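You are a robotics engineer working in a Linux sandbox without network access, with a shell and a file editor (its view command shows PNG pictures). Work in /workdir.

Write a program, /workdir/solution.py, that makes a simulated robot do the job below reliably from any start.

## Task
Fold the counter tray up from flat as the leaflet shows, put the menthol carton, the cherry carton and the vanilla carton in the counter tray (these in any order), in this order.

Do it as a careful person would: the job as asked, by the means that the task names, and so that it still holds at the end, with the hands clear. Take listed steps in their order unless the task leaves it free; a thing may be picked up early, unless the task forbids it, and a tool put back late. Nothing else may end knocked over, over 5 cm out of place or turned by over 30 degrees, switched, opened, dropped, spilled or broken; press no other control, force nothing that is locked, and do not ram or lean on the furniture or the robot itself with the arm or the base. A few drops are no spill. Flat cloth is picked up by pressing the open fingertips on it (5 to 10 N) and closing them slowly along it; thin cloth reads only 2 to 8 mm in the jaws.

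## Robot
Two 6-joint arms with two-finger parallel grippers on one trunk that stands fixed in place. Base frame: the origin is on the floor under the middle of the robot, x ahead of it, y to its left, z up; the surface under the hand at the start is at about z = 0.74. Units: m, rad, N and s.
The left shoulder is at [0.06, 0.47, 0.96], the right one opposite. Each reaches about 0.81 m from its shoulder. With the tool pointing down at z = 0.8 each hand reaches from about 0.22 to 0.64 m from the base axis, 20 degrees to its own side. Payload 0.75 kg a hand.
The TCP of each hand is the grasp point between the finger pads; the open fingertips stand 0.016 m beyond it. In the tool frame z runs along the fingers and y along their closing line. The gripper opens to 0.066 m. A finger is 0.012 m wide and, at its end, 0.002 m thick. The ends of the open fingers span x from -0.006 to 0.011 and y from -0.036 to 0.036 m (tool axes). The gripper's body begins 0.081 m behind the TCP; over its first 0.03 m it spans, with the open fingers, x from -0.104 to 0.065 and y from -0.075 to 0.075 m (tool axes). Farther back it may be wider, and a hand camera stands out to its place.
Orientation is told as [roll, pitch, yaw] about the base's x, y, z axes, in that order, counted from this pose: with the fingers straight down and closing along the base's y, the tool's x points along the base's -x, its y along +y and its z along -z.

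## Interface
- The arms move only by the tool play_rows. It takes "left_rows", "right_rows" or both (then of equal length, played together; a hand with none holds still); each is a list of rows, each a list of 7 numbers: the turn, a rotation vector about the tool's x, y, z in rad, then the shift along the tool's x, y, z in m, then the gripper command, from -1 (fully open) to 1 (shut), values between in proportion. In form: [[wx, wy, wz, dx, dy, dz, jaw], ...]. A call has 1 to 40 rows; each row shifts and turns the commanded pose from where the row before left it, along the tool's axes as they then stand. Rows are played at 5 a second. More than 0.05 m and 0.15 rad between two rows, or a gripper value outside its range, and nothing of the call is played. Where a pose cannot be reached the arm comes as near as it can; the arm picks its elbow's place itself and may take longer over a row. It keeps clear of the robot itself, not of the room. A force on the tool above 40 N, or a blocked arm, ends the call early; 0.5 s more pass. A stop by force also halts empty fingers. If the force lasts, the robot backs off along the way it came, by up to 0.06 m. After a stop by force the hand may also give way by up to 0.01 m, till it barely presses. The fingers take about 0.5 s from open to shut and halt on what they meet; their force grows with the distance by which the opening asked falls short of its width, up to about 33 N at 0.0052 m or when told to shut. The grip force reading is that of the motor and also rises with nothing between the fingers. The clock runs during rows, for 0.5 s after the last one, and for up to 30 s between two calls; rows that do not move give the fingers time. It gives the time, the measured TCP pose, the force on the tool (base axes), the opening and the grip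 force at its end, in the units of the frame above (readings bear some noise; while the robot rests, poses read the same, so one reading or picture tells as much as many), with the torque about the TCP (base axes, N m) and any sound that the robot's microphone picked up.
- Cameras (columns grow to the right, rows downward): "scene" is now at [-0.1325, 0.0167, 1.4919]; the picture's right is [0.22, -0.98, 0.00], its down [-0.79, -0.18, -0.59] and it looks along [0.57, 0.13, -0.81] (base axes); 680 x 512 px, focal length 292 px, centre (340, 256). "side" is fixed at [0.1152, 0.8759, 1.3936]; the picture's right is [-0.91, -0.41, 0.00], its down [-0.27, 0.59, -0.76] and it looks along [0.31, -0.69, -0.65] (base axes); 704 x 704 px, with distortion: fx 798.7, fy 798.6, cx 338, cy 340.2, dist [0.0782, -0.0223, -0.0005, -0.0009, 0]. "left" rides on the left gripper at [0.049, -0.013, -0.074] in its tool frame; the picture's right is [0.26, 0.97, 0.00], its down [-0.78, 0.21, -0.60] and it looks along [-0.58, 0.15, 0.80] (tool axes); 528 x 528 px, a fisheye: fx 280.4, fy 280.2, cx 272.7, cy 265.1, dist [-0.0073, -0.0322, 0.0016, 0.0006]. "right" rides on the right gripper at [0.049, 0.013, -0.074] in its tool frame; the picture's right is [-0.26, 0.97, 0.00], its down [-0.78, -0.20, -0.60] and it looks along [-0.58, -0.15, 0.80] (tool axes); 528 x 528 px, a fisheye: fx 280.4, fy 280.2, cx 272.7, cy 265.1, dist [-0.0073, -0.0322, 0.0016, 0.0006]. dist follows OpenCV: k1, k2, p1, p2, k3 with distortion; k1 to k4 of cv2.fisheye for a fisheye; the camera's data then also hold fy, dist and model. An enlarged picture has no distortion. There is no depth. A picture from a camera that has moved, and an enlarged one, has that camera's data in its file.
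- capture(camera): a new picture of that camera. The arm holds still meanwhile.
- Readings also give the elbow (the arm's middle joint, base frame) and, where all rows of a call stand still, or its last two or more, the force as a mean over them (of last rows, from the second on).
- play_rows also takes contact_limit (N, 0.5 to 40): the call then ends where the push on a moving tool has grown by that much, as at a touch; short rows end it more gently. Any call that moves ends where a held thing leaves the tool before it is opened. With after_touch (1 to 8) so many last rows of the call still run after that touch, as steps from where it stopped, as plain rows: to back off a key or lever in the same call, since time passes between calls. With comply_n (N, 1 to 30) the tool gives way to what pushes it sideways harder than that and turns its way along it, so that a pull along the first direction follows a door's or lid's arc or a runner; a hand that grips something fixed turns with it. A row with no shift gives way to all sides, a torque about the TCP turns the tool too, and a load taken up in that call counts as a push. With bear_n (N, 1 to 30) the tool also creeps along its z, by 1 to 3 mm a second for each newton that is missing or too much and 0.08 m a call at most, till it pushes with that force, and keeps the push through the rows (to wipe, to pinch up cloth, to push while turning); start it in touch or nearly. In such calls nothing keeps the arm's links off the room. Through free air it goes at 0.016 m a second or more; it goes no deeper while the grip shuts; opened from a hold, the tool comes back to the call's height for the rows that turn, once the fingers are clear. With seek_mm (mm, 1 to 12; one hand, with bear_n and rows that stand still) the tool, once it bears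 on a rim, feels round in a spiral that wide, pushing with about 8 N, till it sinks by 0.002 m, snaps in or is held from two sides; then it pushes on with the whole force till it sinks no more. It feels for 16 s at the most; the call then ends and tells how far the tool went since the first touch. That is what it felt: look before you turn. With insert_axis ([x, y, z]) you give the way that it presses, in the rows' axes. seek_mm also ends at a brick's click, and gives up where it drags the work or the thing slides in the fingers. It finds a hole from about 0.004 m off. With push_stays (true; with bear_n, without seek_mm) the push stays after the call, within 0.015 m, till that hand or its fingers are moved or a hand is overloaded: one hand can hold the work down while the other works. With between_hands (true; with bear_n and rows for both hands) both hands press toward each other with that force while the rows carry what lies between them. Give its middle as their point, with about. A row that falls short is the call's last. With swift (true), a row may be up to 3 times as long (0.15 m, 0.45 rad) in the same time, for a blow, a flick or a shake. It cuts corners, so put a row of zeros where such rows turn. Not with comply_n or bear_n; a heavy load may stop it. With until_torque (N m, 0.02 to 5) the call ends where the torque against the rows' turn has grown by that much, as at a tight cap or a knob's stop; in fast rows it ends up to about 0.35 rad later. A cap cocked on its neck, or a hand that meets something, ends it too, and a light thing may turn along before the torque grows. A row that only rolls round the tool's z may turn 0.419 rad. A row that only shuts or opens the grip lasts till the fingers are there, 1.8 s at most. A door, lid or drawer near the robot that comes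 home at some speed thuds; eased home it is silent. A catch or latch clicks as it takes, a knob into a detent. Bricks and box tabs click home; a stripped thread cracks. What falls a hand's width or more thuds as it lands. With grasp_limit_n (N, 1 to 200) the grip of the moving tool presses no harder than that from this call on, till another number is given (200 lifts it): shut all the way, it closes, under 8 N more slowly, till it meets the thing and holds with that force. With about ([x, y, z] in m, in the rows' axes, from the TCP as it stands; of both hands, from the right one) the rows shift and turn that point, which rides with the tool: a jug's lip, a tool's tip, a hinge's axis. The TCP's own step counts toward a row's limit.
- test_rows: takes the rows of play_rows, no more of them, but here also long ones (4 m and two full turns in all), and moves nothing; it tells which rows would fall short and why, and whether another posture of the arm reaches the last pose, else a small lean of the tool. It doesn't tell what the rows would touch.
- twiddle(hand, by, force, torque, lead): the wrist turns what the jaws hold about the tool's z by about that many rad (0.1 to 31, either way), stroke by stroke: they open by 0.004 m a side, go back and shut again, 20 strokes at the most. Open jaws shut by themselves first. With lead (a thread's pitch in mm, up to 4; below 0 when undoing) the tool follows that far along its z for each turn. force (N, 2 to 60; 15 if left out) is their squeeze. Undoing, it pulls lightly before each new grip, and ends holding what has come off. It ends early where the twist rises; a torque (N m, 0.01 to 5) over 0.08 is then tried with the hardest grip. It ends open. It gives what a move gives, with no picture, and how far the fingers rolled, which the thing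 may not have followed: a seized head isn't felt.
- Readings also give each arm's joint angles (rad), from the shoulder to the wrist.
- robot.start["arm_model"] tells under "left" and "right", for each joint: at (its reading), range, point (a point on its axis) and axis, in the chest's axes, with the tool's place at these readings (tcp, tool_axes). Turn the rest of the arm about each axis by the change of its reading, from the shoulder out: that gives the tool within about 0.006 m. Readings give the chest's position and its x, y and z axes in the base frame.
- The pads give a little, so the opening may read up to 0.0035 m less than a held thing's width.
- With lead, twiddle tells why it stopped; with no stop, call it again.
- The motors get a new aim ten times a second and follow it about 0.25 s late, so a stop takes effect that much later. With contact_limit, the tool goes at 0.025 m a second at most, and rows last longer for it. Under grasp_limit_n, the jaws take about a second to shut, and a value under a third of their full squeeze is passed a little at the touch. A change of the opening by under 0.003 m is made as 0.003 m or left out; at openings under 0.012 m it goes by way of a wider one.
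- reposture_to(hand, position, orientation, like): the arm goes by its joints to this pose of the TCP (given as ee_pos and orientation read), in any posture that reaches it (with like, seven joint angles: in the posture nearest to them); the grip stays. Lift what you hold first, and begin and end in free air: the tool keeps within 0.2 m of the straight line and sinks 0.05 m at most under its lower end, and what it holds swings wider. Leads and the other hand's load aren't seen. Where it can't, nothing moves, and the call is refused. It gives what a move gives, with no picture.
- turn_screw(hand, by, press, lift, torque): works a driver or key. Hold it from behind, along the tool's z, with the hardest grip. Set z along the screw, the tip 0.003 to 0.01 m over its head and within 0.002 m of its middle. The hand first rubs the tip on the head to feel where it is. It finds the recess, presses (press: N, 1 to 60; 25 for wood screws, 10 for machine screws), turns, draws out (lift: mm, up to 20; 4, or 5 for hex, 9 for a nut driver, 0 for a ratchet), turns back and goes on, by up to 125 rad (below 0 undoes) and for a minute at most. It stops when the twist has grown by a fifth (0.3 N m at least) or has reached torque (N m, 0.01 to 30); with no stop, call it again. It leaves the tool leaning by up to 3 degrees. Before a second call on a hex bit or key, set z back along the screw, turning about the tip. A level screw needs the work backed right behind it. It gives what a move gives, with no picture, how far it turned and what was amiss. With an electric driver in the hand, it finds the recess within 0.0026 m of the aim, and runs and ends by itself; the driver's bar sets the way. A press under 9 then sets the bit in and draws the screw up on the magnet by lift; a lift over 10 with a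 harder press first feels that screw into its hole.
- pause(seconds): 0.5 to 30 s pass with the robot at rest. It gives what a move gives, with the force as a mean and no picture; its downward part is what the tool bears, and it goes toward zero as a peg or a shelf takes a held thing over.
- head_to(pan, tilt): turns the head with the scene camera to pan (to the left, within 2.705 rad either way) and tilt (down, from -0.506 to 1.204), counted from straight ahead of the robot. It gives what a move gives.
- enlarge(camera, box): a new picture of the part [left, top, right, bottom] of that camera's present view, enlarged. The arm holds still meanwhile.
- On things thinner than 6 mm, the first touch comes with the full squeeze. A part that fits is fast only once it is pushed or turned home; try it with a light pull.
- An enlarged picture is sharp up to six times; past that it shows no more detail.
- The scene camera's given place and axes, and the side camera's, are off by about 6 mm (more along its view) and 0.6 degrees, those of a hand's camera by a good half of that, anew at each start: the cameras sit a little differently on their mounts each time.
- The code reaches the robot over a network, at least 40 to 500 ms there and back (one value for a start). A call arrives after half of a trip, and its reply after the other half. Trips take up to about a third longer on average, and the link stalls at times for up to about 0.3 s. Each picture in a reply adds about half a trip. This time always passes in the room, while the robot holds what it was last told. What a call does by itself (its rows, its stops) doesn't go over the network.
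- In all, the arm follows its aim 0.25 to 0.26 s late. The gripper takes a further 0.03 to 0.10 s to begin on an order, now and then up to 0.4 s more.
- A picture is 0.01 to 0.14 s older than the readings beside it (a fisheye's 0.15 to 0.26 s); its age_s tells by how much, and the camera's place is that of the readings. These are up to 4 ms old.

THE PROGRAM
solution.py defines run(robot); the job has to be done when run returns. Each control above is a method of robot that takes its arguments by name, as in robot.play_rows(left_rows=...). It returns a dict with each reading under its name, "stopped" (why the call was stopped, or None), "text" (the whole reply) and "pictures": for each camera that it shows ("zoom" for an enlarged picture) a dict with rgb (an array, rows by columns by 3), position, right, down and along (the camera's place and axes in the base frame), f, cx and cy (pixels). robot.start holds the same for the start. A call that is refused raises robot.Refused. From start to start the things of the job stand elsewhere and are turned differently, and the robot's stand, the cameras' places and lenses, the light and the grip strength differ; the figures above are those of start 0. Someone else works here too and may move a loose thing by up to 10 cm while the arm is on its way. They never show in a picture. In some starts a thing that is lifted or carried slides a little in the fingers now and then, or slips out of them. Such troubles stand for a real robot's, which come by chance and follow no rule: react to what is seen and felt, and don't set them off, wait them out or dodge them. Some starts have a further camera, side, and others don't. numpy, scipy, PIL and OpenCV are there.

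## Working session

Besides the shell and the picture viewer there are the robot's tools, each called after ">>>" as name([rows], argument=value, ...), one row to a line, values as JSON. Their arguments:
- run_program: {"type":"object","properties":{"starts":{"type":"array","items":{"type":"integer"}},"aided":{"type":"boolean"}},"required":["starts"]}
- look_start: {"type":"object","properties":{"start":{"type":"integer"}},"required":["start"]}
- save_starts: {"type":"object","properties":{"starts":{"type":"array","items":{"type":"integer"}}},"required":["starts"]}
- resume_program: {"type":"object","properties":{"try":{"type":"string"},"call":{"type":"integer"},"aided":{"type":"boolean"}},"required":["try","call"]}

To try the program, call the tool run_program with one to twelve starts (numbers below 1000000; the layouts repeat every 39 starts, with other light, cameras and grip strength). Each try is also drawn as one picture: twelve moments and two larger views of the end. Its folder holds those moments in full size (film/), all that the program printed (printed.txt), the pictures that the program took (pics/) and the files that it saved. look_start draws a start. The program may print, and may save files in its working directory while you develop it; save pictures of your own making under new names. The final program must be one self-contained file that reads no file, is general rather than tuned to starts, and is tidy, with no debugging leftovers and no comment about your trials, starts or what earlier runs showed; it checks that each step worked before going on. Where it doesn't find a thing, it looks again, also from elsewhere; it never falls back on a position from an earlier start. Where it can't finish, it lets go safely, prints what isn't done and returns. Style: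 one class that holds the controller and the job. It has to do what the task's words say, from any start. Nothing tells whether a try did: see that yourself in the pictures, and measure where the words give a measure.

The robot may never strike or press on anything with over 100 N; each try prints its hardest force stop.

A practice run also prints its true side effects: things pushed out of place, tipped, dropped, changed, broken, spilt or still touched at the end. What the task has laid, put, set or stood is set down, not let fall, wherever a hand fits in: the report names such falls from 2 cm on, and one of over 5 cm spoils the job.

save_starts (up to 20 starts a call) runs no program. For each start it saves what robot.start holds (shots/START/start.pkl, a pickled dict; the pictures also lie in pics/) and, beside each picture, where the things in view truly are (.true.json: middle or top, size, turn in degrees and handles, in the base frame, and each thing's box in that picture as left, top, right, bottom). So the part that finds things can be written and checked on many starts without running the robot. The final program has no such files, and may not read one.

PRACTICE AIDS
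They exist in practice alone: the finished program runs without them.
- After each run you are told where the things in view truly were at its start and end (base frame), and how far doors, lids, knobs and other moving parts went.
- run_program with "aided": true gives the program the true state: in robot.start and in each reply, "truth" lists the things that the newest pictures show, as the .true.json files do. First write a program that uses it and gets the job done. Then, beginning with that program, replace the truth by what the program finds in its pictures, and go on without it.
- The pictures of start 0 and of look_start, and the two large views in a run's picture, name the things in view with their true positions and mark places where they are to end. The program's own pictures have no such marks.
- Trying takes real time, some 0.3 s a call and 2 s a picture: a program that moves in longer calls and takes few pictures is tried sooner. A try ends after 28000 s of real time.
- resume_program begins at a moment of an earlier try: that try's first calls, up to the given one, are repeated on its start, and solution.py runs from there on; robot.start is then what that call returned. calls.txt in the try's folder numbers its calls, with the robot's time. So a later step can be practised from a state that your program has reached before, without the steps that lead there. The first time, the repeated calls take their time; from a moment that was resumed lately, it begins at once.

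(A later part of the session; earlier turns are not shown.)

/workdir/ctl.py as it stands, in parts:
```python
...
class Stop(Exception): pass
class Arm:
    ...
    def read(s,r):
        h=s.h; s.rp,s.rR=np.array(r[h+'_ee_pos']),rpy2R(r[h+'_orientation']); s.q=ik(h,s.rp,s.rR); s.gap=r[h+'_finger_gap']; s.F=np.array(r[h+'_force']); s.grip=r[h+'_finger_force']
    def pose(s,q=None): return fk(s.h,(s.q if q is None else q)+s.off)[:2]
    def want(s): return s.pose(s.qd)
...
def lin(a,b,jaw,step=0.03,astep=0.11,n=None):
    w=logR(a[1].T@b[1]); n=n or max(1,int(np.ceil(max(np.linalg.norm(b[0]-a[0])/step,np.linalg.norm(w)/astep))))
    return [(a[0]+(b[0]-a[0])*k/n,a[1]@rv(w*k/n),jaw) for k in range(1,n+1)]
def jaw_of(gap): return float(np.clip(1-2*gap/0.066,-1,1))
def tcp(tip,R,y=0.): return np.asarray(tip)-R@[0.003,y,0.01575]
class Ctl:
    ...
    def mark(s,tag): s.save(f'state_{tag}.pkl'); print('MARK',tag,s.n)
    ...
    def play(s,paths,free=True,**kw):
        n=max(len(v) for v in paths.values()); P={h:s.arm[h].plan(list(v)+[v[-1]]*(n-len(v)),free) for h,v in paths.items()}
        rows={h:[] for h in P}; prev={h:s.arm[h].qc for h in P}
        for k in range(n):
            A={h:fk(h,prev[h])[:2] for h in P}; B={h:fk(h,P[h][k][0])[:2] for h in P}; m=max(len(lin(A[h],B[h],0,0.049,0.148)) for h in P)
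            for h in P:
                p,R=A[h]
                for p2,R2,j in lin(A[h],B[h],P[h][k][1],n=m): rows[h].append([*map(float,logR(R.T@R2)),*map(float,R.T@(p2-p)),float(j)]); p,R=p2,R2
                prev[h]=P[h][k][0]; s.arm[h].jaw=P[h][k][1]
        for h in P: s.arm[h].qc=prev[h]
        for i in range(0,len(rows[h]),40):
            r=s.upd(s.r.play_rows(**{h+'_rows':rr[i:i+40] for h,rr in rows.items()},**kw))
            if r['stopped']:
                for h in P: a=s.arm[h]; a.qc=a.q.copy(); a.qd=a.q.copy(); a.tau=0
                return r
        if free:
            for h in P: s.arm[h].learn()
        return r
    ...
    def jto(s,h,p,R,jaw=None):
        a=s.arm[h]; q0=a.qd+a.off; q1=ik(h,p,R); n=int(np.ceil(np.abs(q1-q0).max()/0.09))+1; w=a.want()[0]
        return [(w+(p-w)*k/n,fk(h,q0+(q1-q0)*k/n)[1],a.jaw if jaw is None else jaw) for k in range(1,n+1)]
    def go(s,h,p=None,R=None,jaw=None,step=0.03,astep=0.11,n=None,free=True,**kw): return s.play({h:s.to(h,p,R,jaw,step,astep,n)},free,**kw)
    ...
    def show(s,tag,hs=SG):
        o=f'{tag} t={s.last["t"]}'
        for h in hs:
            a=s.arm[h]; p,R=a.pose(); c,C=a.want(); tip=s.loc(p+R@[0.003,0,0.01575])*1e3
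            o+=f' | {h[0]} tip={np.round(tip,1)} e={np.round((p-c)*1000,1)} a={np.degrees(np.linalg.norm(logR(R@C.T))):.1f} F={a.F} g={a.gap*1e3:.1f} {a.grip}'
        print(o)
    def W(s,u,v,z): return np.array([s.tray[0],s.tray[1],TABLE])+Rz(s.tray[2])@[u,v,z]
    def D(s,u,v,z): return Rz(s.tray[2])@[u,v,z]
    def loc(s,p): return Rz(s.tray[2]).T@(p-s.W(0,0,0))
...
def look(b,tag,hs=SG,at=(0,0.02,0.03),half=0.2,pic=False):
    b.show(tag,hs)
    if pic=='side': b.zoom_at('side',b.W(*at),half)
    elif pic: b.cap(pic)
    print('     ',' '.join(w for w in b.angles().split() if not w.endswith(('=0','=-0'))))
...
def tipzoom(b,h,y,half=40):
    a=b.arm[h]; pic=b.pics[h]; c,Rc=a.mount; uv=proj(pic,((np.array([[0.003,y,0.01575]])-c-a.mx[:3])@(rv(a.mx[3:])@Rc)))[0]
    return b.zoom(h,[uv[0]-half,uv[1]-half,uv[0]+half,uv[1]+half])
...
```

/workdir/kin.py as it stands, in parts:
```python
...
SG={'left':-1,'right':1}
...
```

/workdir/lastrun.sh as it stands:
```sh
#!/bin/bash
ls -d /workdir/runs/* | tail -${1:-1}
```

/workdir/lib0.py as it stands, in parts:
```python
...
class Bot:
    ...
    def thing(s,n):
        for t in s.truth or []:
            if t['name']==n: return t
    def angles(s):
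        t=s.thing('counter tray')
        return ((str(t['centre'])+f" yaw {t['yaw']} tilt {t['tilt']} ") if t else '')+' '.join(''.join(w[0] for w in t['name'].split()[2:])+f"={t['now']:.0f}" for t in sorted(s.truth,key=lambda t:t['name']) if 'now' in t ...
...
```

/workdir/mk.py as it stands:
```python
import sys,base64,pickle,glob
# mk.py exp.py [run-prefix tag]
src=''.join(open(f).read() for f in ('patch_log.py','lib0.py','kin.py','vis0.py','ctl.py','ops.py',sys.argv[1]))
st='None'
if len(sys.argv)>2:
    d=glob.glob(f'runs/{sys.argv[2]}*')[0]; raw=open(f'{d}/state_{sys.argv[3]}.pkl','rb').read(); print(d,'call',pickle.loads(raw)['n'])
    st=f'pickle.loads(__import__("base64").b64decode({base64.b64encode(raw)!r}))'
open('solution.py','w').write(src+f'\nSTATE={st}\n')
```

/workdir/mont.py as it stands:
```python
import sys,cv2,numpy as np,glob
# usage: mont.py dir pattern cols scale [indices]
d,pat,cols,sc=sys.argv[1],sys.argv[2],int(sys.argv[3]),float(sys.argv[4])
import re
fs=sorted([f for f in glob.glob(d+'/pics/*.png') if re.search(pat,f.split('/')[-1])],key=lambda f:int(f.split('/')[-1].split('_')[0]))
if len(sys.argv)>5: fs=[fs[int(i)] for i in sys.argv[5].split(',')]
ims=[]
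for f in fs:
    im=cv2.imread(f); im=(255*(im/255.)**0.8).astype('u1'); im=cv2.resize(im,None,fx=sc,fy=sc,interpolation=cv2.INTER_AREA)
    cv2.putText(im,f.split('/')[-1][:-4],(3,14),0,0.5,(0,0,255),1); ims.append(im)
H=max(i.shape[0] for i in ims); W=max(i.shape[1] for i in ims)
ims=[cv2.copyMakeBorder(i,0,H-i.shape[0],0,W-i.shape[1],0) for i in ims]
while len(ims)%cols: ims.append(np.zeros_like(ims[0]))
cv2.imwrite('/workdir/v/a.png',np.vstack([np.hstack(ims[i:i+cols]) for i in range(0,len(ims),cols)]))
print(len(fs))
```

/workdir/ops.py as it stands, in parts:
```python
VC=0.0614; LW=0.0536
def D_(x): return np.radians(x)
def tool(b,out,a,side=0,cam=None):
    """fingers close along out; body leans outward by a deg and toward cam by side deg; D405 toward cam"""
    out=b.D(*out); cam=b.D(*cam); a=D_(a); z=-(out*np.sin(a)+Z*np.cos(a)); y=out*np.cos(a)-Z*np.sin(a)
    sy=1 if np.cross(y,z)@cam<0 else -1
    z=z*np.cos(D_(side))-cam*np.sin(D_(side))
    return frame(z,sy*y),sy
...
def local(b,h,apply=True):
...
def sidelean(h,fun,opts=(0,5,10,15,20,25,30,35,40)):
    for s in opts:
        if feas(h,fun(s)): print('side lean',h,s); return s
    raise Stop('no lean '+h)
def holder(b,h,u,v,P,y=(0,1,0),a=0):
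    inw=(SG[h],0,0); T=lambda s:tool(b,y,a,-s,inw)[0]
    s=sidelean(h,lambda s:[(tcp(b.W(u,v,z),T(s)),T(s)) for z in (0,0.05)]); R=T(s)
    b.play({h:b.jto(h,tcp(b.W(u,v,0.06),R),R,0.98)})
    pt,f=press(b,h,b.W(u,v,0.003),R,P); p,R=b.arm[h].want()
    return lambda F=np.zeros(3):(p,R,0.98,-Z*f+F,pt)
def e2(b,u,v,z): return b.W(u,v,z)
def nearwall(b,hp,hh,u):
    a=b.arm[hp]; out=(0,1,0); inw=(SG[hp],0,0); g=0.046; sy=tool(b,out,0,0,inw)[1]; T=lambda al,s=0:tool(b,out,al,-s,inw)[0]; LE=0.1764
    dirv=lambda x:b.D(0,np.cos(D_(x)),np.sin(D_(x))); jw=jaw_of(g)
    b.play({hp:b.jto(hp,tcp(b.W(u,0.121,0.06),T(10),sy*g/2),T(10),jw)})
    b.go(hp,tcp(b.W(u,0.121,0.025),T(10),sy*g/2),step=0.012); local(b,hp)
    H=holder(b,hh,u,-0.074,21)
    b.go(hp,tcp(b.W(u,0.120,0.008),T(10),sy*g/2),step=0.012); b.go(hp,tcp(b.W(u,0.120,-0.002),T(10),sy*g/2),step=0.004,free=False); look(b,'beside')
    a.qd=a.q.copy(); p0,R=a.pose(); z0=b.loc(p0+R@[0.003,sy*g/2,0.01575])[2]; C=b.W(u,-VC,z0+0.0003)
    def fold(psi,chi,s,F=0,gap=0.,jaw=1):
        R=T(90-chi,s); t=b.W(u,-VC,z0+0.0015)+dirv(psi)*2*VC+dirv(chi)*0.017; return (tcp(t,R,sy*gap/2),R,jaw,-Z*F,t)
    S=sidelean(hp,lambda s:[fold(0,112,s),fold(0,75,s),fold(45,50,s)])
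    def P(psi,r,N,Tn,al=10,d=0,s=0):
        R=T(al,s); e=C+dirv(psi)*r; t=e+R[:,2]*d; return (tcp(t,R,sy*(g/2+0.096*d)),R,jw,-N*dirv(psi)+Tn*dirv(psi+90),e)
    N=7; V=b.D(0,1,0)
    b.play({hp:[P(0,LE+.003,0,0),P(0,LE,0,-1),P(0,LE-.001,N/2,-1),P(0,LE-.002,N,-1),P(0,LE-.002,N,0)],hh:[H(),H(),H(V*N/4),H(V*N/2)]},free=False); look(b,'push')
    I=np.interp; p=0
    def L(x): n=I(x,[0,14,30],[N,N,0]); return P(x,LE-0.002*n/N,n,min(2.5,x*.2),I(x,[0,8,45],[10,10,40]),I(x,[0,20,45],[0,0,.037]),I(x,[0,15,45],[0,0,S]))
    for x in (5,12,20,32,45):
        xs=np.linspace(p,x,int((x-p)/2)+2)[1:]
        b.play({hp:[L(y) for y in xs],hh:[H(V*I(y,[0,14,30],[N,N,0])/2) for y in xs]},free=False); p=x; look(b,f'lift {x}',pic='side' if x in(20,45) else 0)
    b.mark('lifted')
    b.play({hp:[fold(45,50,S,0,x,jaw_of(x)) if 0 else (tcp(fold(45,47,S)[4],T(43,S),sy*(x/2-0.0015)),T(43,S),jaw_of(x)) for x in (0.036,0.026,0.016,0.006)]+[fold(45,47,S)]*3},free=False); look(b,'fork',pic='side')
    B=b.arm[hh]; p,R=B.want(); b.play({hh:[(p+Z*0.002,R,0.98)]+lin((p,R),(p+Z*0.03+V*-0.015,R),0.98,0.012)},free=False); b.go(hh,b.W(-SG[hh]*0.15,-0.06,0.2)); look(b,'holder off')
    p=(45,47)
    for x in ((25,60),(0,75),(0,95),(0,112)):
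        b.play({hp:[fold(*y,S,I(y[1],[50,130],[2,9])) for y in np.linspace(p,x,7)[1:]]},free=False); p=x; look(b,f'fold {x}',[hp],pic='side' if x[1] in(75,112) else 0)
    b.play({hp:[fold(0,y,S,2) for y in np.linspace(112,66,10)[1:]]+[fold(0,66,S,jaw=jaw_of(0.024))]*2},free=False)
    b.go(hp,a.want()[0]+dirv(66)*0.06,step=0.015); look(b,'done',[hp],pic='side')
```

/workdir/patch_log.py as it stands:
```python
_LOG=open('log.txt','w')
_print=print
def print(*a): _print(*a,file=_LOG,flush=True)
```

View /workdir/v/a.png

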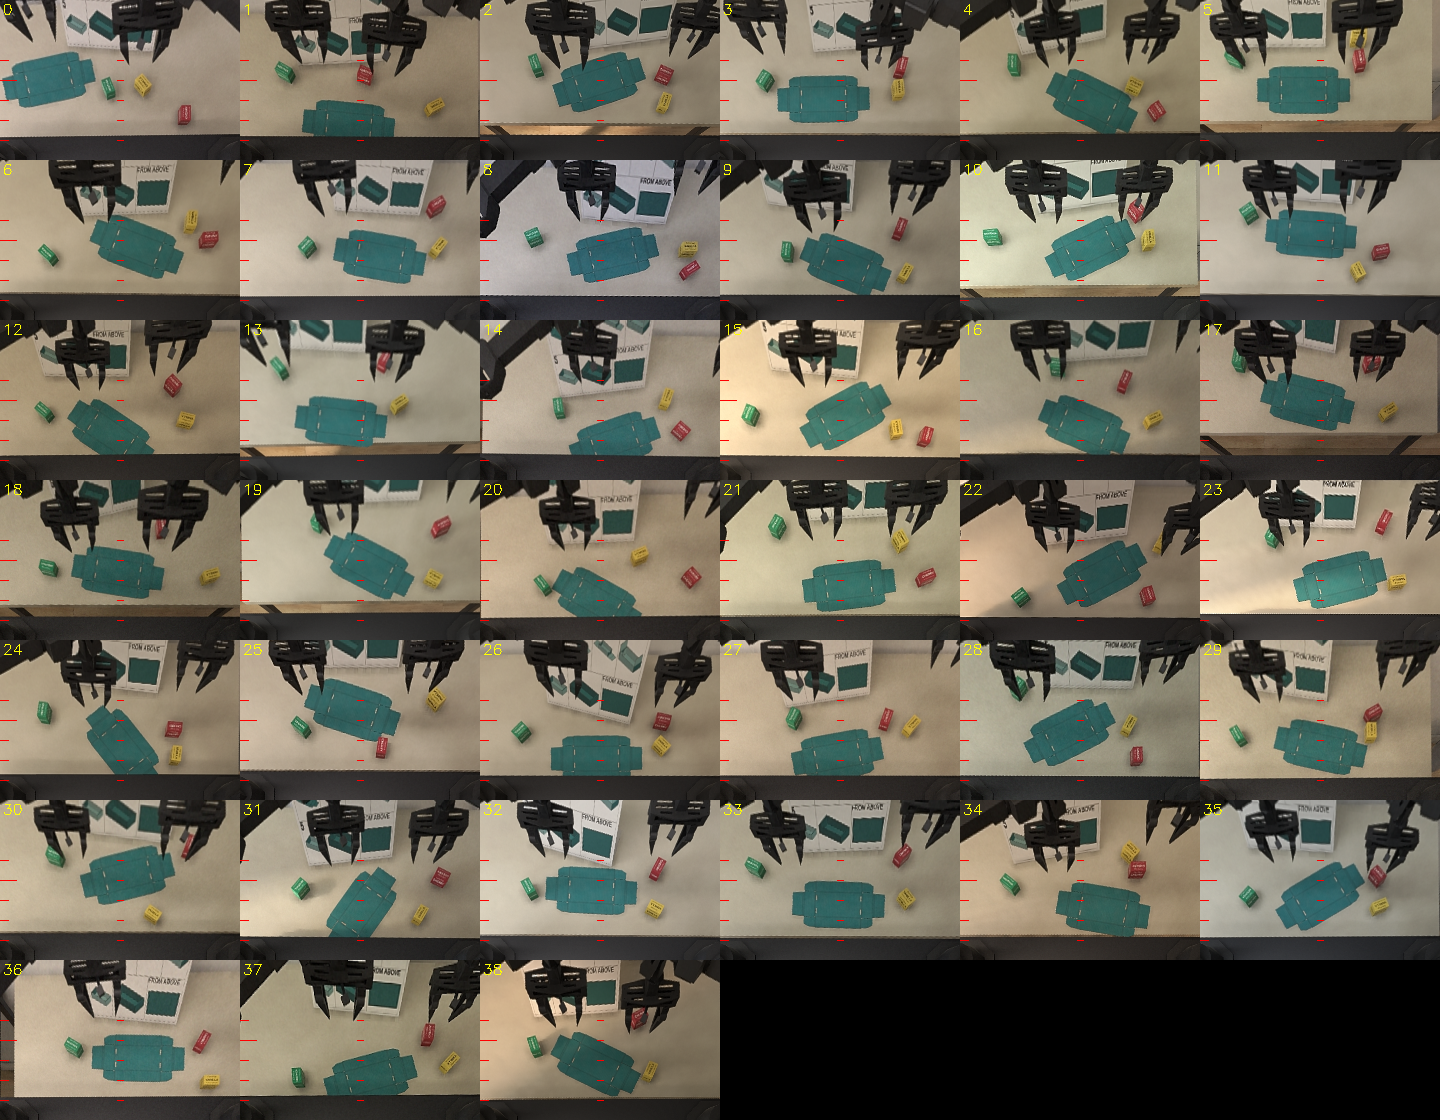

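```bash
cd /workdir
python3 - <<'E'
s=open('ctl.py').read()
s=s.replace("""            if r['stopped']:
                for h in P: a=s.arm[h]; a.qc=a.q.copy(); a.qd=a.q.copy(); a.tau=0
                return r""","""            if r['stopped'] or 'out of reach' in r['text']:
                for h in P: a=s.arm[h]; a.qc=a.q.copy(); a.qd=a.q.copy(); a.tau=0
                s.show('STOPPED'); print(s.angles())
                if 'contact_limit' not in kw: raise Stop('stopped')
                return r""")
open('ctl.py','w').write(s)
s=open('ops.py').read()
s=s.replace("def holder(b,h,u,v,P,y=(0,1,0),a=0):","def holder(b,h,u,v,P,y=(0,1,0),a=0,smin=0):")
s=s.replace("s=sidelean(h,lambda s:[(tcp(b.W(u,v,z),T(s)),T(s)) for z in (0,0.05)]); R=T(s)","s=sidelean(h,lambda s:[(tcp(b.W(u,v,z),T(s)),T(s)) for z in (0,0.05)],range(smin,41,5)); R=T(s)")
i=s.index('def nearwall')
s=s[:i]+'''def nearwall(b,hp,hh,u,uh,top=55):
    a=b.arm[hp]; out=(0,1,0); inw=(SG[hp],0,0); g=0.04; sy=tool(b,out,0,0,inw)[1]; T=lambda al,s=0:tool(b,out,al,-s,inw)[0]; LE=0.1764
    dirv=lambda x:b.D(0,np.cos(D_(x)),np.sin(D_(x))); jw=jaw_of(g); U=b.D((uh-u)/0.19,0,0)
    b.play({hp:b.jto(hp,tcp(b.W(u,0.121,0.06),T(10),sy*g/2),T(10),jw)})
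    b.go(hp,tcp(b.W(u,0.121,0.025),T(10),sy*g/2),step=0.012); local(b,hp)
    H=holder(b,hh,uh,-0.078,21,a=-5,smin=10)
    b.go(hp,tcp(b.W(u,0.120,0.008),T(10),sy*g/2),step=0.012); b.go(hp,tcp(b.W(u,0.120,-0.002),T(10),sy*g/2),step=0.004,free=False); look(b,'beside')
    a.qd=a.q.copy(); p0,R=a.pose(); z0=b.loc(p0+R@[0.003,sy*g/2,0.01575])[2]; C=b.W(u,-VC,z0+0.0003)
    def fold(psi,chi,s,F=0,gap=0.,jaw=1):
        R=T(90-chi,s); t=b.W(u,-VC,z0+0.0015)+dirv(psi)*2*VC+dirv(chi)*0.017; return (tcp(t,R,sy*gap/2),R,jaw,-Z*F,t)
    S=sidelean(hp,lambda s:[fold(0,133,s),fold(0,75,s),fold(45,50,s)])
    def P(psi,r,N,Tn,al=10,d=0,s=0):
        R=T(al,s); e=C+dirv(psi)*r; t=e+R[:,2]*d; return (tcp(t,R,sy*(g/2+0.096*d)),R,jw,-N*dirv(psi)+Tn*dirv(psi+90)+N*U,e)
    N=5; V=b.D(0,1,0)-U
    b.play({hp:[P(0,LE+.003,0,0),P(0,LE,0,-1),P(0,LE-.001,N/2,-1),P(0,LE-.002,N,-1),P(0,LE-.002,N,0)],hh:[H(),H(),H(V*N/4),H(V*N/2)]},free=False); look(b,'push')
    I=np.interp; p=0
    def L(x): n=I(x,[0,14,30],[N,N,0]); return P(x,LE-0.002*n/N,n,min(2.5,x*.2),I(x,[0,8,45],[10,10,40]),I(x,[0,20,45],[0,0,.037]),I(x,[0,15,45],[0,0,S]))
    for x in (12,25,45):
        xs=np.linspace(p,x,int((x-p)/2)+2)[1:]
        b.play({hp:[L(y) for y in xs],hh:[H(V*I(y,[0,14,30],[N,N,0])/2) for y in xs]},free=False); p=x; look(b,f'lift {x}',pic='side' if x in(45,) else 0)
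    b.mark('lifted')
    b.play({hp:[(tcp(fold(45,47,S)[4],T(43,S),sy*(x/2-0.0015)),T(43,S),jaw_of(x)) for x in (0.03,0.02,0.012,0.005)]+[fold(45,47,S)]*3},free=False); look(b,'fork')
    b.play({hp:[fold(x,x+2,S) for x in np.linspace(45,top,5)[1:]]+[fold(x,x+2,S) for x in np.linspace(top,35,5)[1:]]},free=False); look(b,'top',pic='side')
    B=b.arm[hh]; p,R=B.want(); b.play({hh:[(p+Z*0.002,R,0.98)]+lin((p,R),(p+Z*0.04+b.D(0,-0.015,0),R),0.98,0.012)},free=False); b.go(hh,b.W(-SG[hh]*0.2,-0.06,0.2)); look(b,'holder off')
    p=(35,37)
    for x in ((20,55),(0,75),(0,95),(0,115),(0,133)):
        b.play({hp:[fold(*y,S,I(y[1],[50,130],[2,9])) for y in np.linspace(p,x,6)[1:]]},free=False); p=x; look(b,f'fold {x}',[hp],pic='side' if x[1] in(75,133) else 0)
    b.play({hp:[fold(0,y,S,2) for y in np.linspace(133,70,12)[1:]]+[fold(0,70,S,jaw=jaw_of(0.024))]*2},free=False)
    b.go(hp,a.want()[0]+dirv(70)*0.06,step=0.015); look(b,'done',[hp],pic='side')
'''
open('ops.py','w').write(s)
E
cat > e29.py <<'E'
def job(b):
    nearwall(b,'right','left',-0.06,0.01); b.mark('near')
E
python3 mk.py e29.py 017 cal
```

```text
runs/017_start33 call 14
```

>>> resume_program(try="017_start33", call=14, aided=true)

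```text
start 33: the program ran to its end; ended at 67 s after 30 calls; force stops 0; side effects: none; picture: runs/043_start33/film.png
truly, at the start (base frame, m): counter tray middle [0.383, 0.014, 0.741], turned 88.0 degrees; menthol carton middle [0.546, 0.413, 0.762], turned -117.0 degrees; counter tray inside top [0.379, 0.014, 0.743], turned 88.0 degrees; cherry carton middle [0.604, -0.29, 0.762], turned 134.0 degrees; vanilla carton middle [0.396, -0.309, 0.762], turned -142.0 degrees; counter tray right wall top middle [0.388, 0.186, 0.741], turned to 0.0 degrees (shut 90.0, open 0.0); counter tray right outer wall middle [0.387, 0.156, 0.741], turned to 0.0 degrees (shut 90.0, open 0.0); counter tray right inner wall middle [0.389, 0.216, 0.741], turned to 0.0 degrees (shut 90.0, open 0.0); counter tray right back ear middle [0.3, 0.156, 0.741], turned to 0.0 degrees (shut 90.0, open 0.0); counter tray right front ear middle [0.474, 0.151, 0.741], turned to 0.0 degrees (shut 90.0, open 0.0); counter tray back wall middle [0.295, 0.016, 0.741], turned to 0.0 degrees (shut 90.0, open 0.0); counter tray front wall middle [0.472, 0.012, 0.741], turned to 0.0 degrees (shut 90.0, open 0.0); counter tray left inner wall middle [0.378, -0.188, 0.741], turned to 0.0 degrees (shut 90.0, open 0.0); counter tray left wall top middle [0.379, -0.158, 0.741], turned to 0.0 degrees (shut 90.0, open 0.0); counter tray left outer wall middle [0.38, -0.129, 0.741], turned to 0.0 degrees (shut 90.0, open 0.0); counter tray left back ear middle [0.293, -0.123, 0.741], turned to 0.0 degrees (shut 90.0, open 0.0)
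truly, at the end (base frame, m): counter tray middle [0.385, 0.012, 0.741], turned 88.0 degrees; menthol carton middle [0.546, 0.413, 0.762], turned -117.0 degrees; counter tray inside top [0.381, 0.012, 0.743], turned 88.0 degrees; cherry carton middle [0.604, -0.29, 0.762], turned 134.0 degrees; vanilla carton middle [0.396, -0.309, 0.762], turned -142.0 degrees; counter tray back wall middle [0.297, 0.015, 0.742], turned to 1.1 degrees (shut 90.0, open 0.0); counter tray left back ear middle [0.294, -0.125, 0.742], turned to -0.0 degrees (shut 90.0, open 0.0); counter tray left outer wall middle [0.38, -0.13, 0.742], turned to 0.5 degrees (shut 90.0, open 0.0); counter tray left wall top middle [0.379, -0.16, 0.742], turned to -0.0 degrees (shut 90.0, open 0.0); counter tray left inner wall middle [0.378, -0.19, 0.742], turned to -0.0 degrees (shut 90.0, open 0.0); counter tray right inner wall middle [0.391, 0.214, 0.742], turned to -0.0 degrees (shut 90.0, open 0.0); counter tray front wall middle [0.473, 0.009, 0.741], turned to 0.0 degrees (shut 90.0, open 0.0); counter tray right wall top middle [0.39, 0.184, 0.742], turned to -0.0 degrees (shut 90.0, open 0.0); counter tray right front ear middle [0.476, 0.149, 0.742], turned to 0.1 degrees (shut 90.0, open 0.0); counter tray right back ear middle [0.302, 0.154, 0.742], turned to -0.0 degrees (shut 90.0, open 0.0); counter tray left front ear middle [0.467, -0.13, 0.742], turned to 0.1 degrees (shut 90.0, open 0.0)
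truly, parts that move: counter tray right wall top turns from 90 (shut) to 0 (open) degrees: 0 at the start, 0 to 0 on the way, -0 at the end; counter tray right outer wall turns from 90 (shut) to 0 (open) degrees: 0 at the start, 0 to 0.6 on the way, 0.6 at the end; counter tray right inner wall turns from 90 (shut) to 0 (open) degrees: 0 at the start, 0 to 0 on the way, -0 at the end; counter tray right back ear turns from 90 (shut) to 0 (open) degrees: 0 at the start, 0 to 0 on the way, -0 at the end; counter tray right front ear turns from 90 (shut) to 0 (open) degrees: 0 at the start, 0 to 0.1 on the way, 0.1 at the end; counter tray back wall turns from 90 (shut) to 0 (open) degrees: 0 at the start, 0 to 1.1 on the way, 1.1 at the end; counter tray front wall turns from 90 (shut) to 0 (open) degrees: 0 at the start, 0 to 0.1 on the way, 0 at the end; counter tray left inner wall turns from 90 (shut) to 0 (open) degrees: 0 at the start, 0 to 0 on the way, -0 at the end
```

```bash
cd /workdir && cat $(./lastrun.sh)/log.txt; python3 mont.py $(./lastrun.sh) zoom 3 0.6
```

```text
local right 205 0.07 d [-0.8 -2.4 -2. ] w [-0.25  0.    0.07] sd [0.2 0.1 0.3 1.1 0.7 0.5]
side lean left 15
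  press t=31.8 | l tip=[  7.5 -79.7   6. ] e=[ 0.3 -0.4 -0.3] a=0.2 F=[ 2.  -2.6 14. ] g=0.0 17.9
  press t=32.7 | l tip=[  7.4 -79.7   5.9] e=[ 0.3 -0.5 -0.4] a=0.2 F=[ 9.8 -7.7 20.5] g=0.0 17.7
beside t=35.0 | l tip=[  7.5 -79.7   5.9] e=[ 0.3 -0.4 -0.4] a=0.2 F=[ 8.8 -7.7 20.4] g=0.0 17.9 | r tip=[-60.2  98.8   5.2] e=[ 1.4 -0.2  3.7] a=0.3 F=[ -5.5 -10.3   8.8] g=40.2 0.0
      [0.385, 0.012, 0.742] yaw 88.0 tilt 0
side lean right 10
push t=36.8 | l tip=[  7.4 -79.6   5.9] e=[ 0.2 -0.5 -0.4] a=0.3 F=[ 6.2 -1.9 19.8] g=0.0 17.3 | r tip=[-60.6  93.    5.9] e=[ 0.3 -0.6  0.5] a=0.2 F=[-6.2 -2.5 -5.9] g=41.0 2.3
      [0.385, 0.012, 0.742] yaw 88.0 tilt 0
lift 12 t=38.9 | l tip=[  7.1 -79.4   5.8] e=[ 0.  -0.8 -0.5] a=0.3 F=[ 5.1  0.1 20.3] g=0.0 17.7 | r tip=[-61.3  82.6  45.9] e=[ 7.  -1.5  3.1] a=0.6 F=[ 2.9  6.5 -4.8] g=40.0 0.0
      [0.385, 0.012, 0.742] yaw 88.0 tilt 0 bw=1 row=1
lift 25 t=40.9 | l tip=[  7.3 -79.3   5.9] e=[-0.1 -0.7 -0.4] a=0.3 F=[-3.9  5.  19. ] g=0.0 17.9 | r tip=[-60.2  72.9  81. ] e=[ 3.  -0.7  3.1] a=0.5 F=[ 4.7 10.1 -2.8] g=40.0 0.0
      [0.385, 0.012, 0.742] yaw 88.0 tilt 0 bw=1 row=1
lift 45 t=43.8 | l tip=[  7.4 -79.2   5.8] e=[-0.1 -0.6 -0.5] a=0.3 F=[ 3.  -2.4 19.2] g=0.0 18.2 | r tip=[-55.4  18.7 117.2] e=[ 3.1 -1.8  3.3] a=0.5 F=[ 3.6  8.1 -3.8] g=40.0 0.1
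      [0.385, 0.012, 0.742] yaw 88.0 tilt 0 bw=1 row=1
MARK lifted 29
fork t=46.1 | l tip=[  7.3 -79.1   5.8] e=[-0.2 -0.6 -0.5] a=0.3 F=[ 3.1 -2.9 19. ] g=0.0 17.7 | r tip=[-60.4  37.  103.3] e=[-0.1 -0.3  0.8] a=0.4 F=[1.1 1.3 2.2] g=0.0 18.7
      [0.385, 0.012, 0.742] yaw 88.0 tilt 0 bw=1 row=1
top t=48.4 | l tip=[  7.3 -79.1   5.8] e=[-0.2 -0.6 -0.5] a=0.3 F=[ 3.6 -2.5 19.8] g=0.0 18.3 | r tip=[-60.4  52.4  84.9] e=[ 0.4 -0.4  1.1] a=0.1 F=[1.7 1.4 3. ] g=0.0 19.1
      [0.385, 0.012, 0.742] yaw 88.0 tilt 0 bw=1 row=1
holder off t=52.7 | l tip=[198.3 -59.9 185.6] e=[ 1.2 -0.5  1.5] a=0.4 F=[ 8.6 -4.4 -0.7] g=0.0 18.3 | r tip=[-61.   53.6  83.6] e=[-0.9 -1.  -0.3] a=0.3 F=[0.2 0.1 2.5] g=0.0 19.0
      [0.385, 0.012, 0.741] yaw 88.0 tilt 0 bw=1 row=1
fold (20, 55) t=54.4 | r tip=[-62.6  63.8  57.1] e=[-0.1 -2.5 -2. ] a=0.4 F=[-0.6 -0.9 -4.5] g=0.0 19.1
      [0.385, 0.012, 0.741] yaw 88.0 tilt 0 bw=1
fold (0, 75) t=56.0 | r tip=[-62.1  67.4  17.4] e=[-1.7 -2.  -2.2] a=0.5 F=[-5.3 -8.7  2.1] g=0.0 18.7
      [0.385, 0.012, 0.741] yaw 88.0 tilt 0 bw=1
fold (0, 95) t=58.0 | r tip=[-62.4  61.5  17.2] e=[-1.6 -2.2 -2.9] a=0.6 F=[-7.5 -7.9  2.7] g=0.0 19.0
      [0.385, 0.012, 0.741] yaw 88.0 tilt 0 bw=1
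fold (0, 115) t=59.6 | r tip=[-63.4  55.5  14.2] e=[-1.4 -3.1 -4.4] a=0.8 F=[-8.6 -9.4  2.2] g=0.0 18.7
      [0.385, 0.012, 0.741] yaw 88.0 tilt 0 bw=1 row=1
fold (0, 133) t=61.3 | r tip=[-63.8  50.1  10.2] e=[-0.4 -3.6 -5.4] a=1.0 F=[-12.6 -11.    3.7] g=0.0 19.2
      [0.385, 0.012, 0.741] yaw 88.0 tilt 0 bw=1 row=1
done t=66.5 | r tip=[-59.6  87.8  76.3] e=[-0.2  0.4  0.8] a=0.4 F=[ 4.4  8.1 -4. ] g=24.0 0.0
      [0.385, 0.012, 0.741] yaw 88.0 tilt 0 bw=1
MARK near 44
5
```

```bash
cd /workdir && python3 - <<'E'
s=open('ops.py').read()
s=s.replace("U=b.D((uh-u)/0.19,0,0)","U=b.D(0.3*(uh-u)/0.19,0,0)")
s=s.replace("""    N=5; V=b.D(0,1,0)-U
    b.play({hp:[P(0,LE+.003,0,0),P(0,LE,0,-1),P(0,LE-.001,N/2,-1),P(0,LE-.002,N,-1),P(0,LE-.002,N,0)],hh:[H(),H(),H(V*N/4),H(V*N/2)]},free=False); look(b,'push')
""","""    N=7; V=b.D(0,1,0)-U; g0=a.gap
    b.play({hp:[P(0,LE+.003,0,-1),P(0,LE,0,-2),P(0,LE-.001,N/2,-2),P(0,LE-.002,N,-3)],hh:[H(),H(),H(V*N/4),H(V*N/2)]},free=False); look(b,'push')
    while a.gap-g0<0.0017 and N<12:
        N+=1.5; b.play({hp:[P(0,LE-.002,N,-3)],hh:[H(V*N/2)]},free=False); look(b,f'push {N}')
""")
s=s.replace("for x in (12,25,45):","for x in (4,10,16,25,45):")
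s=s.replace("""p=x; look(b,f'lift {x}',pic='side' if x in(45,) else 0)
""","""p=x; look(b,f'lift {x}',pic='side' if x in(45,) else 0)
        if b.thing('counter tray')['tilt']<x/3: raise Stop('slipped')
""")
open('ops.py','w').write(s)
E
python3 mk.py e29.py 017 cal
```

```text
runs/017_start33 call 14
```

>>> resume_program(try="017_start33", call=14, aided=true)

```text
start 33: the program ran to its end; ended at 46 s after 19 calls; force stops 0; side effects: ct tray front is still touched; picture: runs/044_start33/film.png
truly, at the start (base frame, m): counter tray middle [0.383, 0.014, 0.741], turned 88.0 degrees; menthol carton middle [0.546, 0.413, 0.762], turned -117.0 degrees; counter tray inside top [0.379, 0.014, 0.743], turned 88.0 degrees; cherry carton middle [0.604, -0.29, 0.762], turned 134.0 degrees; vanilla carton middle [0.396, -0.309, 0.762], turned -142.0 degrees; counter tray right wall top middle [0.388, 0.186, 0.741], turned to 0.0 degrees (shut 90.0, open 0.0); counter tray right outer wall middle [0.387, 0.156, 0.741], turned to 0.0 degrees (shut 90.0, open 0.0); counter tray right inner wall middle [0.389, 0.216, 0.741], turned to 0.0 degrees (shut 90.0, open 0.0); counter tray right back ear middle [0.3, 0.156, 0.741], turned to 0.0 degrees (shut 90.0, open 0.0); counter tray right front ear middle [0.474, 0.151, 0.741], turned to 0.0 degrees (shut 90.0, open 0.0); counter tray back wall middle [0.295, 0.016, 0.741], turned to 0.0 degrees (shut 90.0, open 0.0); counter tray front wall middle [0.472, 0.012, 0.741], turned to 0.0 degrees (shut 90.0, open 0.0); counter tray left inner wall middle [0.378, -0.188, 0.741], turned to 0.0 degrees (shut 90.0, open 0.0); counter tray left wall top middle [0.379, -0.158, 0.741], turned to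 0.0 degrees (shut 90.0, open 0.0); counter tray left outer wall middle [0.38, -0.129, 0.741], turned to 0.0 degrees (shut 90.0, open 0.0); counter tray left back ear middle [0.293, -0.123, 0.741], turned to 0.0 degrees (shut 90.0, open 0.0)
truly, at the end (base frame, m): counter tray middle [0.385, 0.012, 0.742], turned 89.0 degrees; menthol carton middle [0.546, 0.413, 0.762], turned -117.0 degrees; counter tray inside top [0.381, 0.012, 0.744], turned 89.0 degrees; cherry carton middle [0.604, -0.29, 0.762], turned 134.0 degrees; vanilla carton middle [0.396, -0.309, 0.762], turned -142.0 degrees; counter tray front wall middle [0.473, 0.01, 0.741], turned to 0.4 degrees (shut 90.0, open 0.0); counter tray back wall middle [0.297, 0.014, 0.743], turned to 0.2 degrees (shut 90.0, open 0.0); counter tray left back ear middle [0.295, -0.126, 0.743], turned to -0.1 degrees (shut 90.0, open 0.0); counter tray right front ear middle [0.475, 0.149, 0.742], turned to 0.2 degrees (shut 90.0, open 0.0); counter tray left outer wall middle [0.382, -0.131, 0.742], turned to 0.3 degrees (shut 90.0, open 0.0); counter tray right outer wall middle [0.389, 0.154, 0.742], turned to 0.3 degrees (shut 90.0, open 0.0); counter tray left front ear middle [0.469, -0.13, 0.742], turned to 0.1 degrees (shut 90.0, open 0.0); counter tray left wall top middle [0.381, -0.161, 0.742], turned to -0.0 degrees (shut 90.0, open 0.0); counter tray right wall top middle [0.39, 0.184, 0.742], turned to -0.0 degrees (shut 90.0, open 0.0); counter tray left inner wall middle [0.38, -0.19, 0.742], turned to -0.0 degrees (shut 90.0, open 0.0); counter tray right inner wall middle [0.39, 0.213, 0.742], turned to -0.0 degrees (shut 90.0, open 0.0)
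truly, parts that move: counter tray right wall top turns from 90 (shut) to 0 (open) degrees: 0 at the start, 0 to 0 on the way, -0 at the end; counter tray right outer wall turns from 90 (shut) to 0 (open) degrees: 0 at the start, 0 to 1.5 on the way, 0.3 at the end; counter tray right inner wall turns from 90 (shut) to 0 (open) degrees: 0 at the start, 0 to 0 on the way, -0 at the end; counter tray right back ear turns from 90 (shut) to 0 (open) degrees: 0 at the start, 0 to 0 on the way, 0 at the end; counter tray right front ear turns from 90 (shut) to 0 (open) degrees: 0 at the start, 0 to 0.2 on the way, 0.2 at the end; counter tray back wall turns from 90 (shut) to 0 (open) degrees: 0 at the start, -0.1 to 4.6 on the way, 0.2 at the end; counter tray front wall turns from 90 (shut) to 0 (open) degrees: 0 at the start, 0 to 14 on the way, 0.4 at the end; counter tray left inner wall turns from 90 (shut) to 0 (open) degrees: 0 at the start, 0 to 0 on the way, -0 at the end
```

```bash
cd /workdir && cat $(./lastrun.sh)/log.txt; python3 mont.py $(./lastrun.sh) zoom 3 0.6
```

```text
local right 206 0.07 d [-0.8 -2.5 -2.1] w [-0.28  0.1   0.09] sd [0.2 0.1 0.3 1.1 0.7 0.5]
side lean left 15
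  press t=31.7 | l tip=[  7.4 -80.1   5.9] e=[ 0.2 -0.4 -0.4] a=0.3 F=[ 7.8 -7.7 14.8] g=0.0 17.5
  press t=32.6 | l tip=[  7.3 -80.2   5.9] e=[ 0.2 -0.5 -0.4] a=0.4 F=[-4.   2.1 17.9] g=0.0 18.0
  press t=33.4 | l tip=[  7.3 -80.2   5.8] e=[ 0.2 -0.5 -0.5] a=0.4 F=[ 3.7 -3.  20. ] g=0.0 17.5
beside t=35.7 | l tip=[  7.3 -80.2   5.5] e=[ 0.2 -0.5 -0.8] a=0.4 F=[ 2.8 -1.8 20.7] g=0.0 17.7 | r tip=[-58.7  99.6   4.6] e=[0.8 1.3 3.2] a=0.7 F=[-4.6 -7.5  8.5] g=40.2 0.3
      [0.385, 0.012, 0.742] yaw 88.0 tilt 0
side lean right 10
push t=37.2 | l tip=[  7.1 -80.3   5.5] e=[ 0.3 -0.7 -0.8] a=0.4 F=[ 9.6 -3.5 22.7] g=0.0 17.7 | r tip=[-60.4  92.7   4.7] e=[ 0.7 -0.4 -0.3] a=0.4 F=[-10.   -2.8   3.1] g=41.6 3.5
      [0.385, 0.012, 0.742] yaw 88.0 tilt 0
push 8.5 t=38.0 | l tip=[  7.1 -80.3   5.5] e=[ 0.3 -0.7 -0.8] a=0.5 F=[ 7.6 -3.  21.7] g=0.0 17.9 | r tip=[-60.4  92.6   4.7] e=[ 0.8 -0.4 -0.3] a=0.3 F=[-12.9  -6.8   4.9] g=41.6 3.9
      [0.385, 0.012, 0.742] yaw 88.0 tilt 0
push 10.0 t=38.9 | l tip=[  7.2 -80.3   5.5] e=[ 0.3 -0.6 -0.8] a=0.5 F=[ 3.8  2.2 22.3] g=0.0 17.6 | r tip=[-60.4  92.3   4.6] e=[ 1.1 -0.4 -0.4] a=0.5 F=[-13.8  -7.6   5.8] g=41.8 4.7
      [0.385, 0.012, 0.742] yaw 88.0 tilt 0
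push 11.5 t=39.8 | l tip=[  7.2 -80.3   5.5] e=[ 0.3 -0.6 -0.8] a=0.5 F=[ 4.3  2.1 20.9] g=0.0 17.6 | r tip=[-60.3  92.2   4.5] e=[ 1.3 -0.3 -0.5] a=0.8 F=[-14.9  -6.2   6.1] g=42.1 4.9
      [0.385, 0.012, 0.742] yaw 88.0 tilt 0
lift 4 t=41.0 | l tip=[  7.3 -80.5   5.6] e=[ 0.5 -0.5 -0.7] a=0.5 F=[ 5.6  0.  18.6] g=0.0 17.5 | r tip=[-61.   91.5  15.5] e=[ 1.5 -1.1 -1.6] a=0.7 F=[-11.9  -1.3  -6. ] g=42.1 5.2
      [0.386, 0.012, 0.745] yaw 89.0 tilt 4 fw=4
lift 10 t=42.5 | l tip=[  7.3 -80.6   5.6] e=[ 0.6 -0.5 -0.7] a=0.5 F=[ 5.4 -0.4 19.8] g=0.0 17.5 | r tip=[-61.4  89.2  36. ] e=[ 1.7 -1.4  0.2] a=1.0 F=[-5.8  6.1 -5.1] g=41.8 3.9
      [0.386, 0.012, 0.751] yaw 89.0 tilt 9 bw=3 fw=9 low=1 row=1
lift 16 t=43.9 | l tip=[  7.3 -80.6   5.6] e=[ 0.6 -0.5 -0.7] a=0.5 F=[ 5.5  0.2 21.1] g=0.0 18.1 | r tip=[-61.2  85.9  54.2] e=[ 1.6 -1.2 -1.1] a=0.9 F=[-2.8  9.2 -2.6] g=41.6 3.9
      [0.387, 0.012, 0.757] yaw 89.0 tilt 14 bw=5 fw=14 low=1 row=2
lift 25 t=45.6 | l tip=[  7.3 -80.4   5.6] e=[ 0.4 -0.5 -0.7] a=0.5 F=[11.  -5.8 22.5] g=0.0 17.7 | r tip=[-60.6  70.3  79.7] e=[ 5.6 -1.2  2.2] a=1.0 F=[ 4.9 10.4 -3.8] g=40.0 0.0
      [0.385, 0.012, 0.742] yaw 89.0 tilt 0
STOP slippedTraceback (most recent call last):
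  File "/workdir/mont.py", line 11, in <module>
    H=max(i.shape[0] for i in ims); W=max(i.shape[1] for i in ims)
ValueError: max() iterable argument is empty
```

```bash
cd /workdir
python3 - <<'E'
s=open('ops.py').read()
i=s.index("    I=np.interp; p=0\n    def L(x): n=I(x,[0,14,30]"); j=s.index("    b.mark('lifted')")
s=s[:i]+'''    I=np.interp; p=0
    for x in (16,32,12):
        xs=np.linspace(p,x,int(abs(x-p)/2.5)+2)[1:]
        b.play({hp:[P(y,LE-0.002,N,min(2.5,y*.2) if x>p else 0) for y in xs],hh:[H(V*N/2)]},free=False); p=x; look(b,f'lift {x}')
        if b.thing('counter tray')['tilt']<x/3: raise Stop('slipped')
    b.play({hp:[P(10,LE,0,0),P(10,LE+.005,0,0),P(10,LE+.007,0,0)],hh:[H(V*N/4),H()]},free=False); look(b,'rest'); b.mark('rest')
    b.play({hp:[P(7,LE+.005,0,0,15,.004),P(7,LE+.004,0,0,20,.01),P(7,LE,0,0,20,.01)]},free=False); look(b,'under',pic='side'); p=7
    def L(x): n=I(x,[7,10,30,40],[0,4,4,0]); return P(x,LE-0.002*n/4,n,2.5,I(x,[7,15,45],[20,20,40]),I(x,[7,20,45],[.01,.012,.037]),I(x,[0,15,45],[0,0,S]))
    for x in (25,45):
        xs=np.linspace(p,x,int((x-p)/2.5)+2)[1:]
        b.play({hp:[L(y) for y in xs],hh:[H()]},free=False); p=x; look(b,f'lift {x}',pic='side' if x in(45,) else 0)
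        if b.thing('counter tray')['tilt']<x/2: raise Stop('slipped')
'''+s[j:]
s=s.replace("N=7; V=b.D(0,1,0)-U","N=9; V=b.D(0,1,0)-U").replace("a.gap-g0<0.0017","a.gap-g0<0.0015")
open('ops.py','w').write(s)
E
python3 mk.py e29.py 017 cal
```

```text
runs/017_start33 call 14
```

>>> resume_program(try="017_start33", call=14, aided=true)

```text
start 33: the program ran to its end; ended at 41 s after 13 calls; force stops 0; side effects: ct tray front is still touched; picture: runs/045_start33/film.png
truly, at the start (base frame, m): counter tray middle [0.383, 0.014, 0.741], turned 88.0 degrees; menthol carton middle [0.546, 0.413, 0.762], turned -117.0 degrees; counter tray inside top [0.379, 0.014, 0.743], turned 88.0 degrees; cherry carton middle [0.604, -0.29, 0.762], turned 134.0 degrees; vanilla carton middle [0.396, -0.309, 0.762], turned -142.0 degrees; counter tray right wall top middle [0.388, 0.186, 0.741], turned to 0.0 degrees (shut 90.0, open 0.0); counter tray right outer wall middle [0.387, 0.156, 0.741], turned to 0.0 degrees (shut 90.0, open 0.0); counter tray right inner wall middle [0.389, 0.216, 0.741], turned to 0.0 degrees (shut 90.0, open 0.0); counter tray right back ear middle [0.3, 0.156, 0.741], turned to 0.0 degrees (shut 90.0, open 0.0); counter tray right front ear middle [0.474, 0.151, 0.741], turned to 0.0 degrees (shut 90.0, open 0.0); counter tray back wall middle [0.295, 0.016, 0.741], turned to 0.0 degrees (shut 90.0, open 0.0); counter tray front wall middle [0.472, 0.012, 0.741], turned to 0.0 degrees (shut 90.0, open 0.0); counter tray left inner wall middle [0.378, -0.188, 0.741], turned to 0.0 degrees (shut 90.0, open 0.0); counter tray left wall top middle [0.379, -0.158, 0.741], turned to 0.0 degrees (shut 90.0, open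 0.0); counter tray left outer wall middle [0.38, -0.129, 0.741], turned to 0.0 degrees (shut 90.0, open 0.0); counter tray left back ear middle [0.293, -0.123, 0.741], turned to 0.0 degrees (shut 90.0, open 0.0)
truly, at the end (base frame, m): counter tray middle [0.385, 0.012, 0.745], turned 88.0 degrees; menthol carton middle [0.546, 0.413, 0.762], turned -117.0 degrees; counter tray inside top [0.381, 0.012, 0.746], turned 88.0 degrees; cherry carton middle [0.604, -0.29, 0.762], turned 134.0 degrees; vanilla carton middle [0.396, -0.309, 0.762], turned -142.0 degrees; counter tray front wall middle [0.473, 0.009, 0.741], turned to 3.0 degrees (shut 90.0, open 0.0); counter tray back wall middle [0.297, 0.014, 0.75], turned to 0.5 degrees (shut 90.0, open 0.0); counter tray right front ear middle [0.476, 0.149, 0.742], turned to 0.2 degrees (shut 90.0, open 0.0); counter tray left back ear middle [0.295, -0.125, 0.749], turned to 0.0 degrees (shut 90.0, open 0.0); counter tray left outer wall middle [0.381, -0.131, 0.745], turned to 0.3 degrees (shut 90.0, open 0.0); counter tray right outer wall middle [0.389, 0.154, 0.745], turned to 0.4 degrees (shut 90.0, open 0.0); counter tray left front ear middle [0.468, -0.13, 0.742], turned to 0.1 degrees (shut 90.0, open 0.0); counter tray left wall top middle [0.38, -0.161, 0.745], turned to -0.0 degrees (shut 90.0, open 0.0); counter tray right wall top middle [0.39, 0.184, 0.745], turned to -0.0 degrees (shut 90.0, open 0.0); counter tray left inner wall middle [0.379, -0.19, 0.745], turned to -0.0 degrees (shut 90.0, open 0.0); counter tray right inner wall middle [0.391, 0.213, 0.745], turned to -0.0 degrees (shut 90.0, open 0.0)
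truly, parts that move: counter tray right wall top turns from 90 (shut) to 0 (open) degrees: 0 at the start, 0 to 0 on the way, -0 at the end; counter tray right outer wall turns from 90 (shut) to 0 (open) degrees: 0 at the start, 0 to 1.6 on the way, 0.4 at the end; counter tray right inner wall turns from 90 (shut) to 0 (open) degrees: 0 at the start, 0 to 0 on the way, -0 at the end; counter tray right back ear turns from 90 (shut) to 0 (open) degrees: 0 at the start, 0 to 0 on the way, 0 at the end; counter tray right front ear turns from 90 (shut) to 0 (open) degrees: 0 at the start, 0 to 0.2 on the way, 0.2 at the end; counter tray back wall turns from 90 (shut) to 0 (open) degrees: 0 at the start, -0.1 to 4.8 on the way, 0.5 at the end; counter tray front wall turns from 90 (shut) to 0 (open) degrees: 0 at the start, 0 to 14.1 on the way, 3 at the end; counter tray left inner wall turns from 90 (shut) to 0 (open) degrees: 0 at the start, 0 to 0 on the way, -0 at the end
```

```bash
cd /workdir && cat $(./lastrun.sh)/log.txt; python3 mont.py $(./lastrun.sh) zoom 3 0.6
```

```text
local right 205 0.07 d [-0.8 -2.4 -2. ] w [-0.25  0.    0.07] sd [0.2 0.1 0.3 1.1 0.7 0.5]
side lean left 15
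  press t=31.8 | l tip=[  7.5 -79.7   6. ] e=[ 0.3 -0.4 -0.3] a=0.2 F=[ 2.  -2.6 14. ] g=0.0 17.9
  press t=32.7 | l tip=[  7.4 -79.7   5.9] e=[ 0.3 -0.5 -0.4] a=0.2 F=[ 9.8 -7.7 20.5] g=0.0 17.7
beside t=35.0 | l tip=[  7.5 -79.7   5.9] e=[ 0.3 -0.4 -0.4] a=0.2 F=[ 8.8 -7.7 20.4] g=0.0 17.9 | r tip=[-60.2  98.8   5.2] e=[ 1.4 -0.2  3.7] a=0.3 F=[ -5.5 -10.3   8.8] g=40.2 0.0
      [0.385, 0.012, 0.742] yaw 88.0 tilt 0
side lean right 10
push t=36.5 | l tip=[  7.1 -79.6   5.9] e=[ 0.2 -0.8 -0.4] a=0.3 F=[12.3 -5.9 20.8] g=0.0 18.5 | r tip=[-61.4  92.1   5.1] e=[ 1.3 -1.3 -0.4] a=0.3 F=[-15.2 -10.2   4.6] g=41.8 4.7
      [0.385, 0.012, 0.742] yaw 88.0 tilt 0
lift 16 t=38.7 | l tip=[  7.2 -79.7   5.9] e=[ 0.3 -0.7 -0.4] a=0.5 F=[16.1 -8.8 19.7] g=0.0 17.7 | r tip=[-62.   85.4  52.2] e=[ 1.1 -1.9 -1.4] a=0.6 F=[-11.6  -4.3  -5.5] g=41.8 4.4
      [0.387, 0.012, 0.757] yaw 88.0 tilt 14 bw=5 fw=14 low=1 row=2
lift 32 t=40.7 | l tip=[  7.1 -79.5   5.9] e=[ 0.  -0.8 -0.3] a=0.6 F=[14.4 -7.3 21. ] g=0.0 18.3 | r tip=[-65.5  52.7  98.5] e=[13.9 -5.7  0.7] a=1.4 F=[-1.2 -1.  -5.5] g=40.0 0.0
      [0.385, 0.012, 0.745] yaw 88.0 tilt 3 fw=3
STOP slippedTraceback (most recent call last):
  File "/workdir/mont.py", line 11, in <module>
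    H=max(i.shape[0] for i in ims); W=max(i.shape[1] for i in ims)
ValueError: max() iterable argument is empty
```

```bash
cd /workdir && python3 - <<'E'
s=open('ops.py').read()
s=s.replace("for x in (16,32,12):","for x in (0.01,8,16,19,22,25,28,32,12):")
s=s.replace("""look(b,f'lift {x}')
        if b.thing('counter tray')['tilt']<x/3""","""look(b,f'lift {x}'); tipzoom(b,hp,sy*g/2,35)
        if b.thing('counter tray')['tilt']<x/3-1""")
open('ops.py','w').write(s)
E
python3 mk.py e29.py 017 cal
```

```text
runs/017_start33 call 14
```

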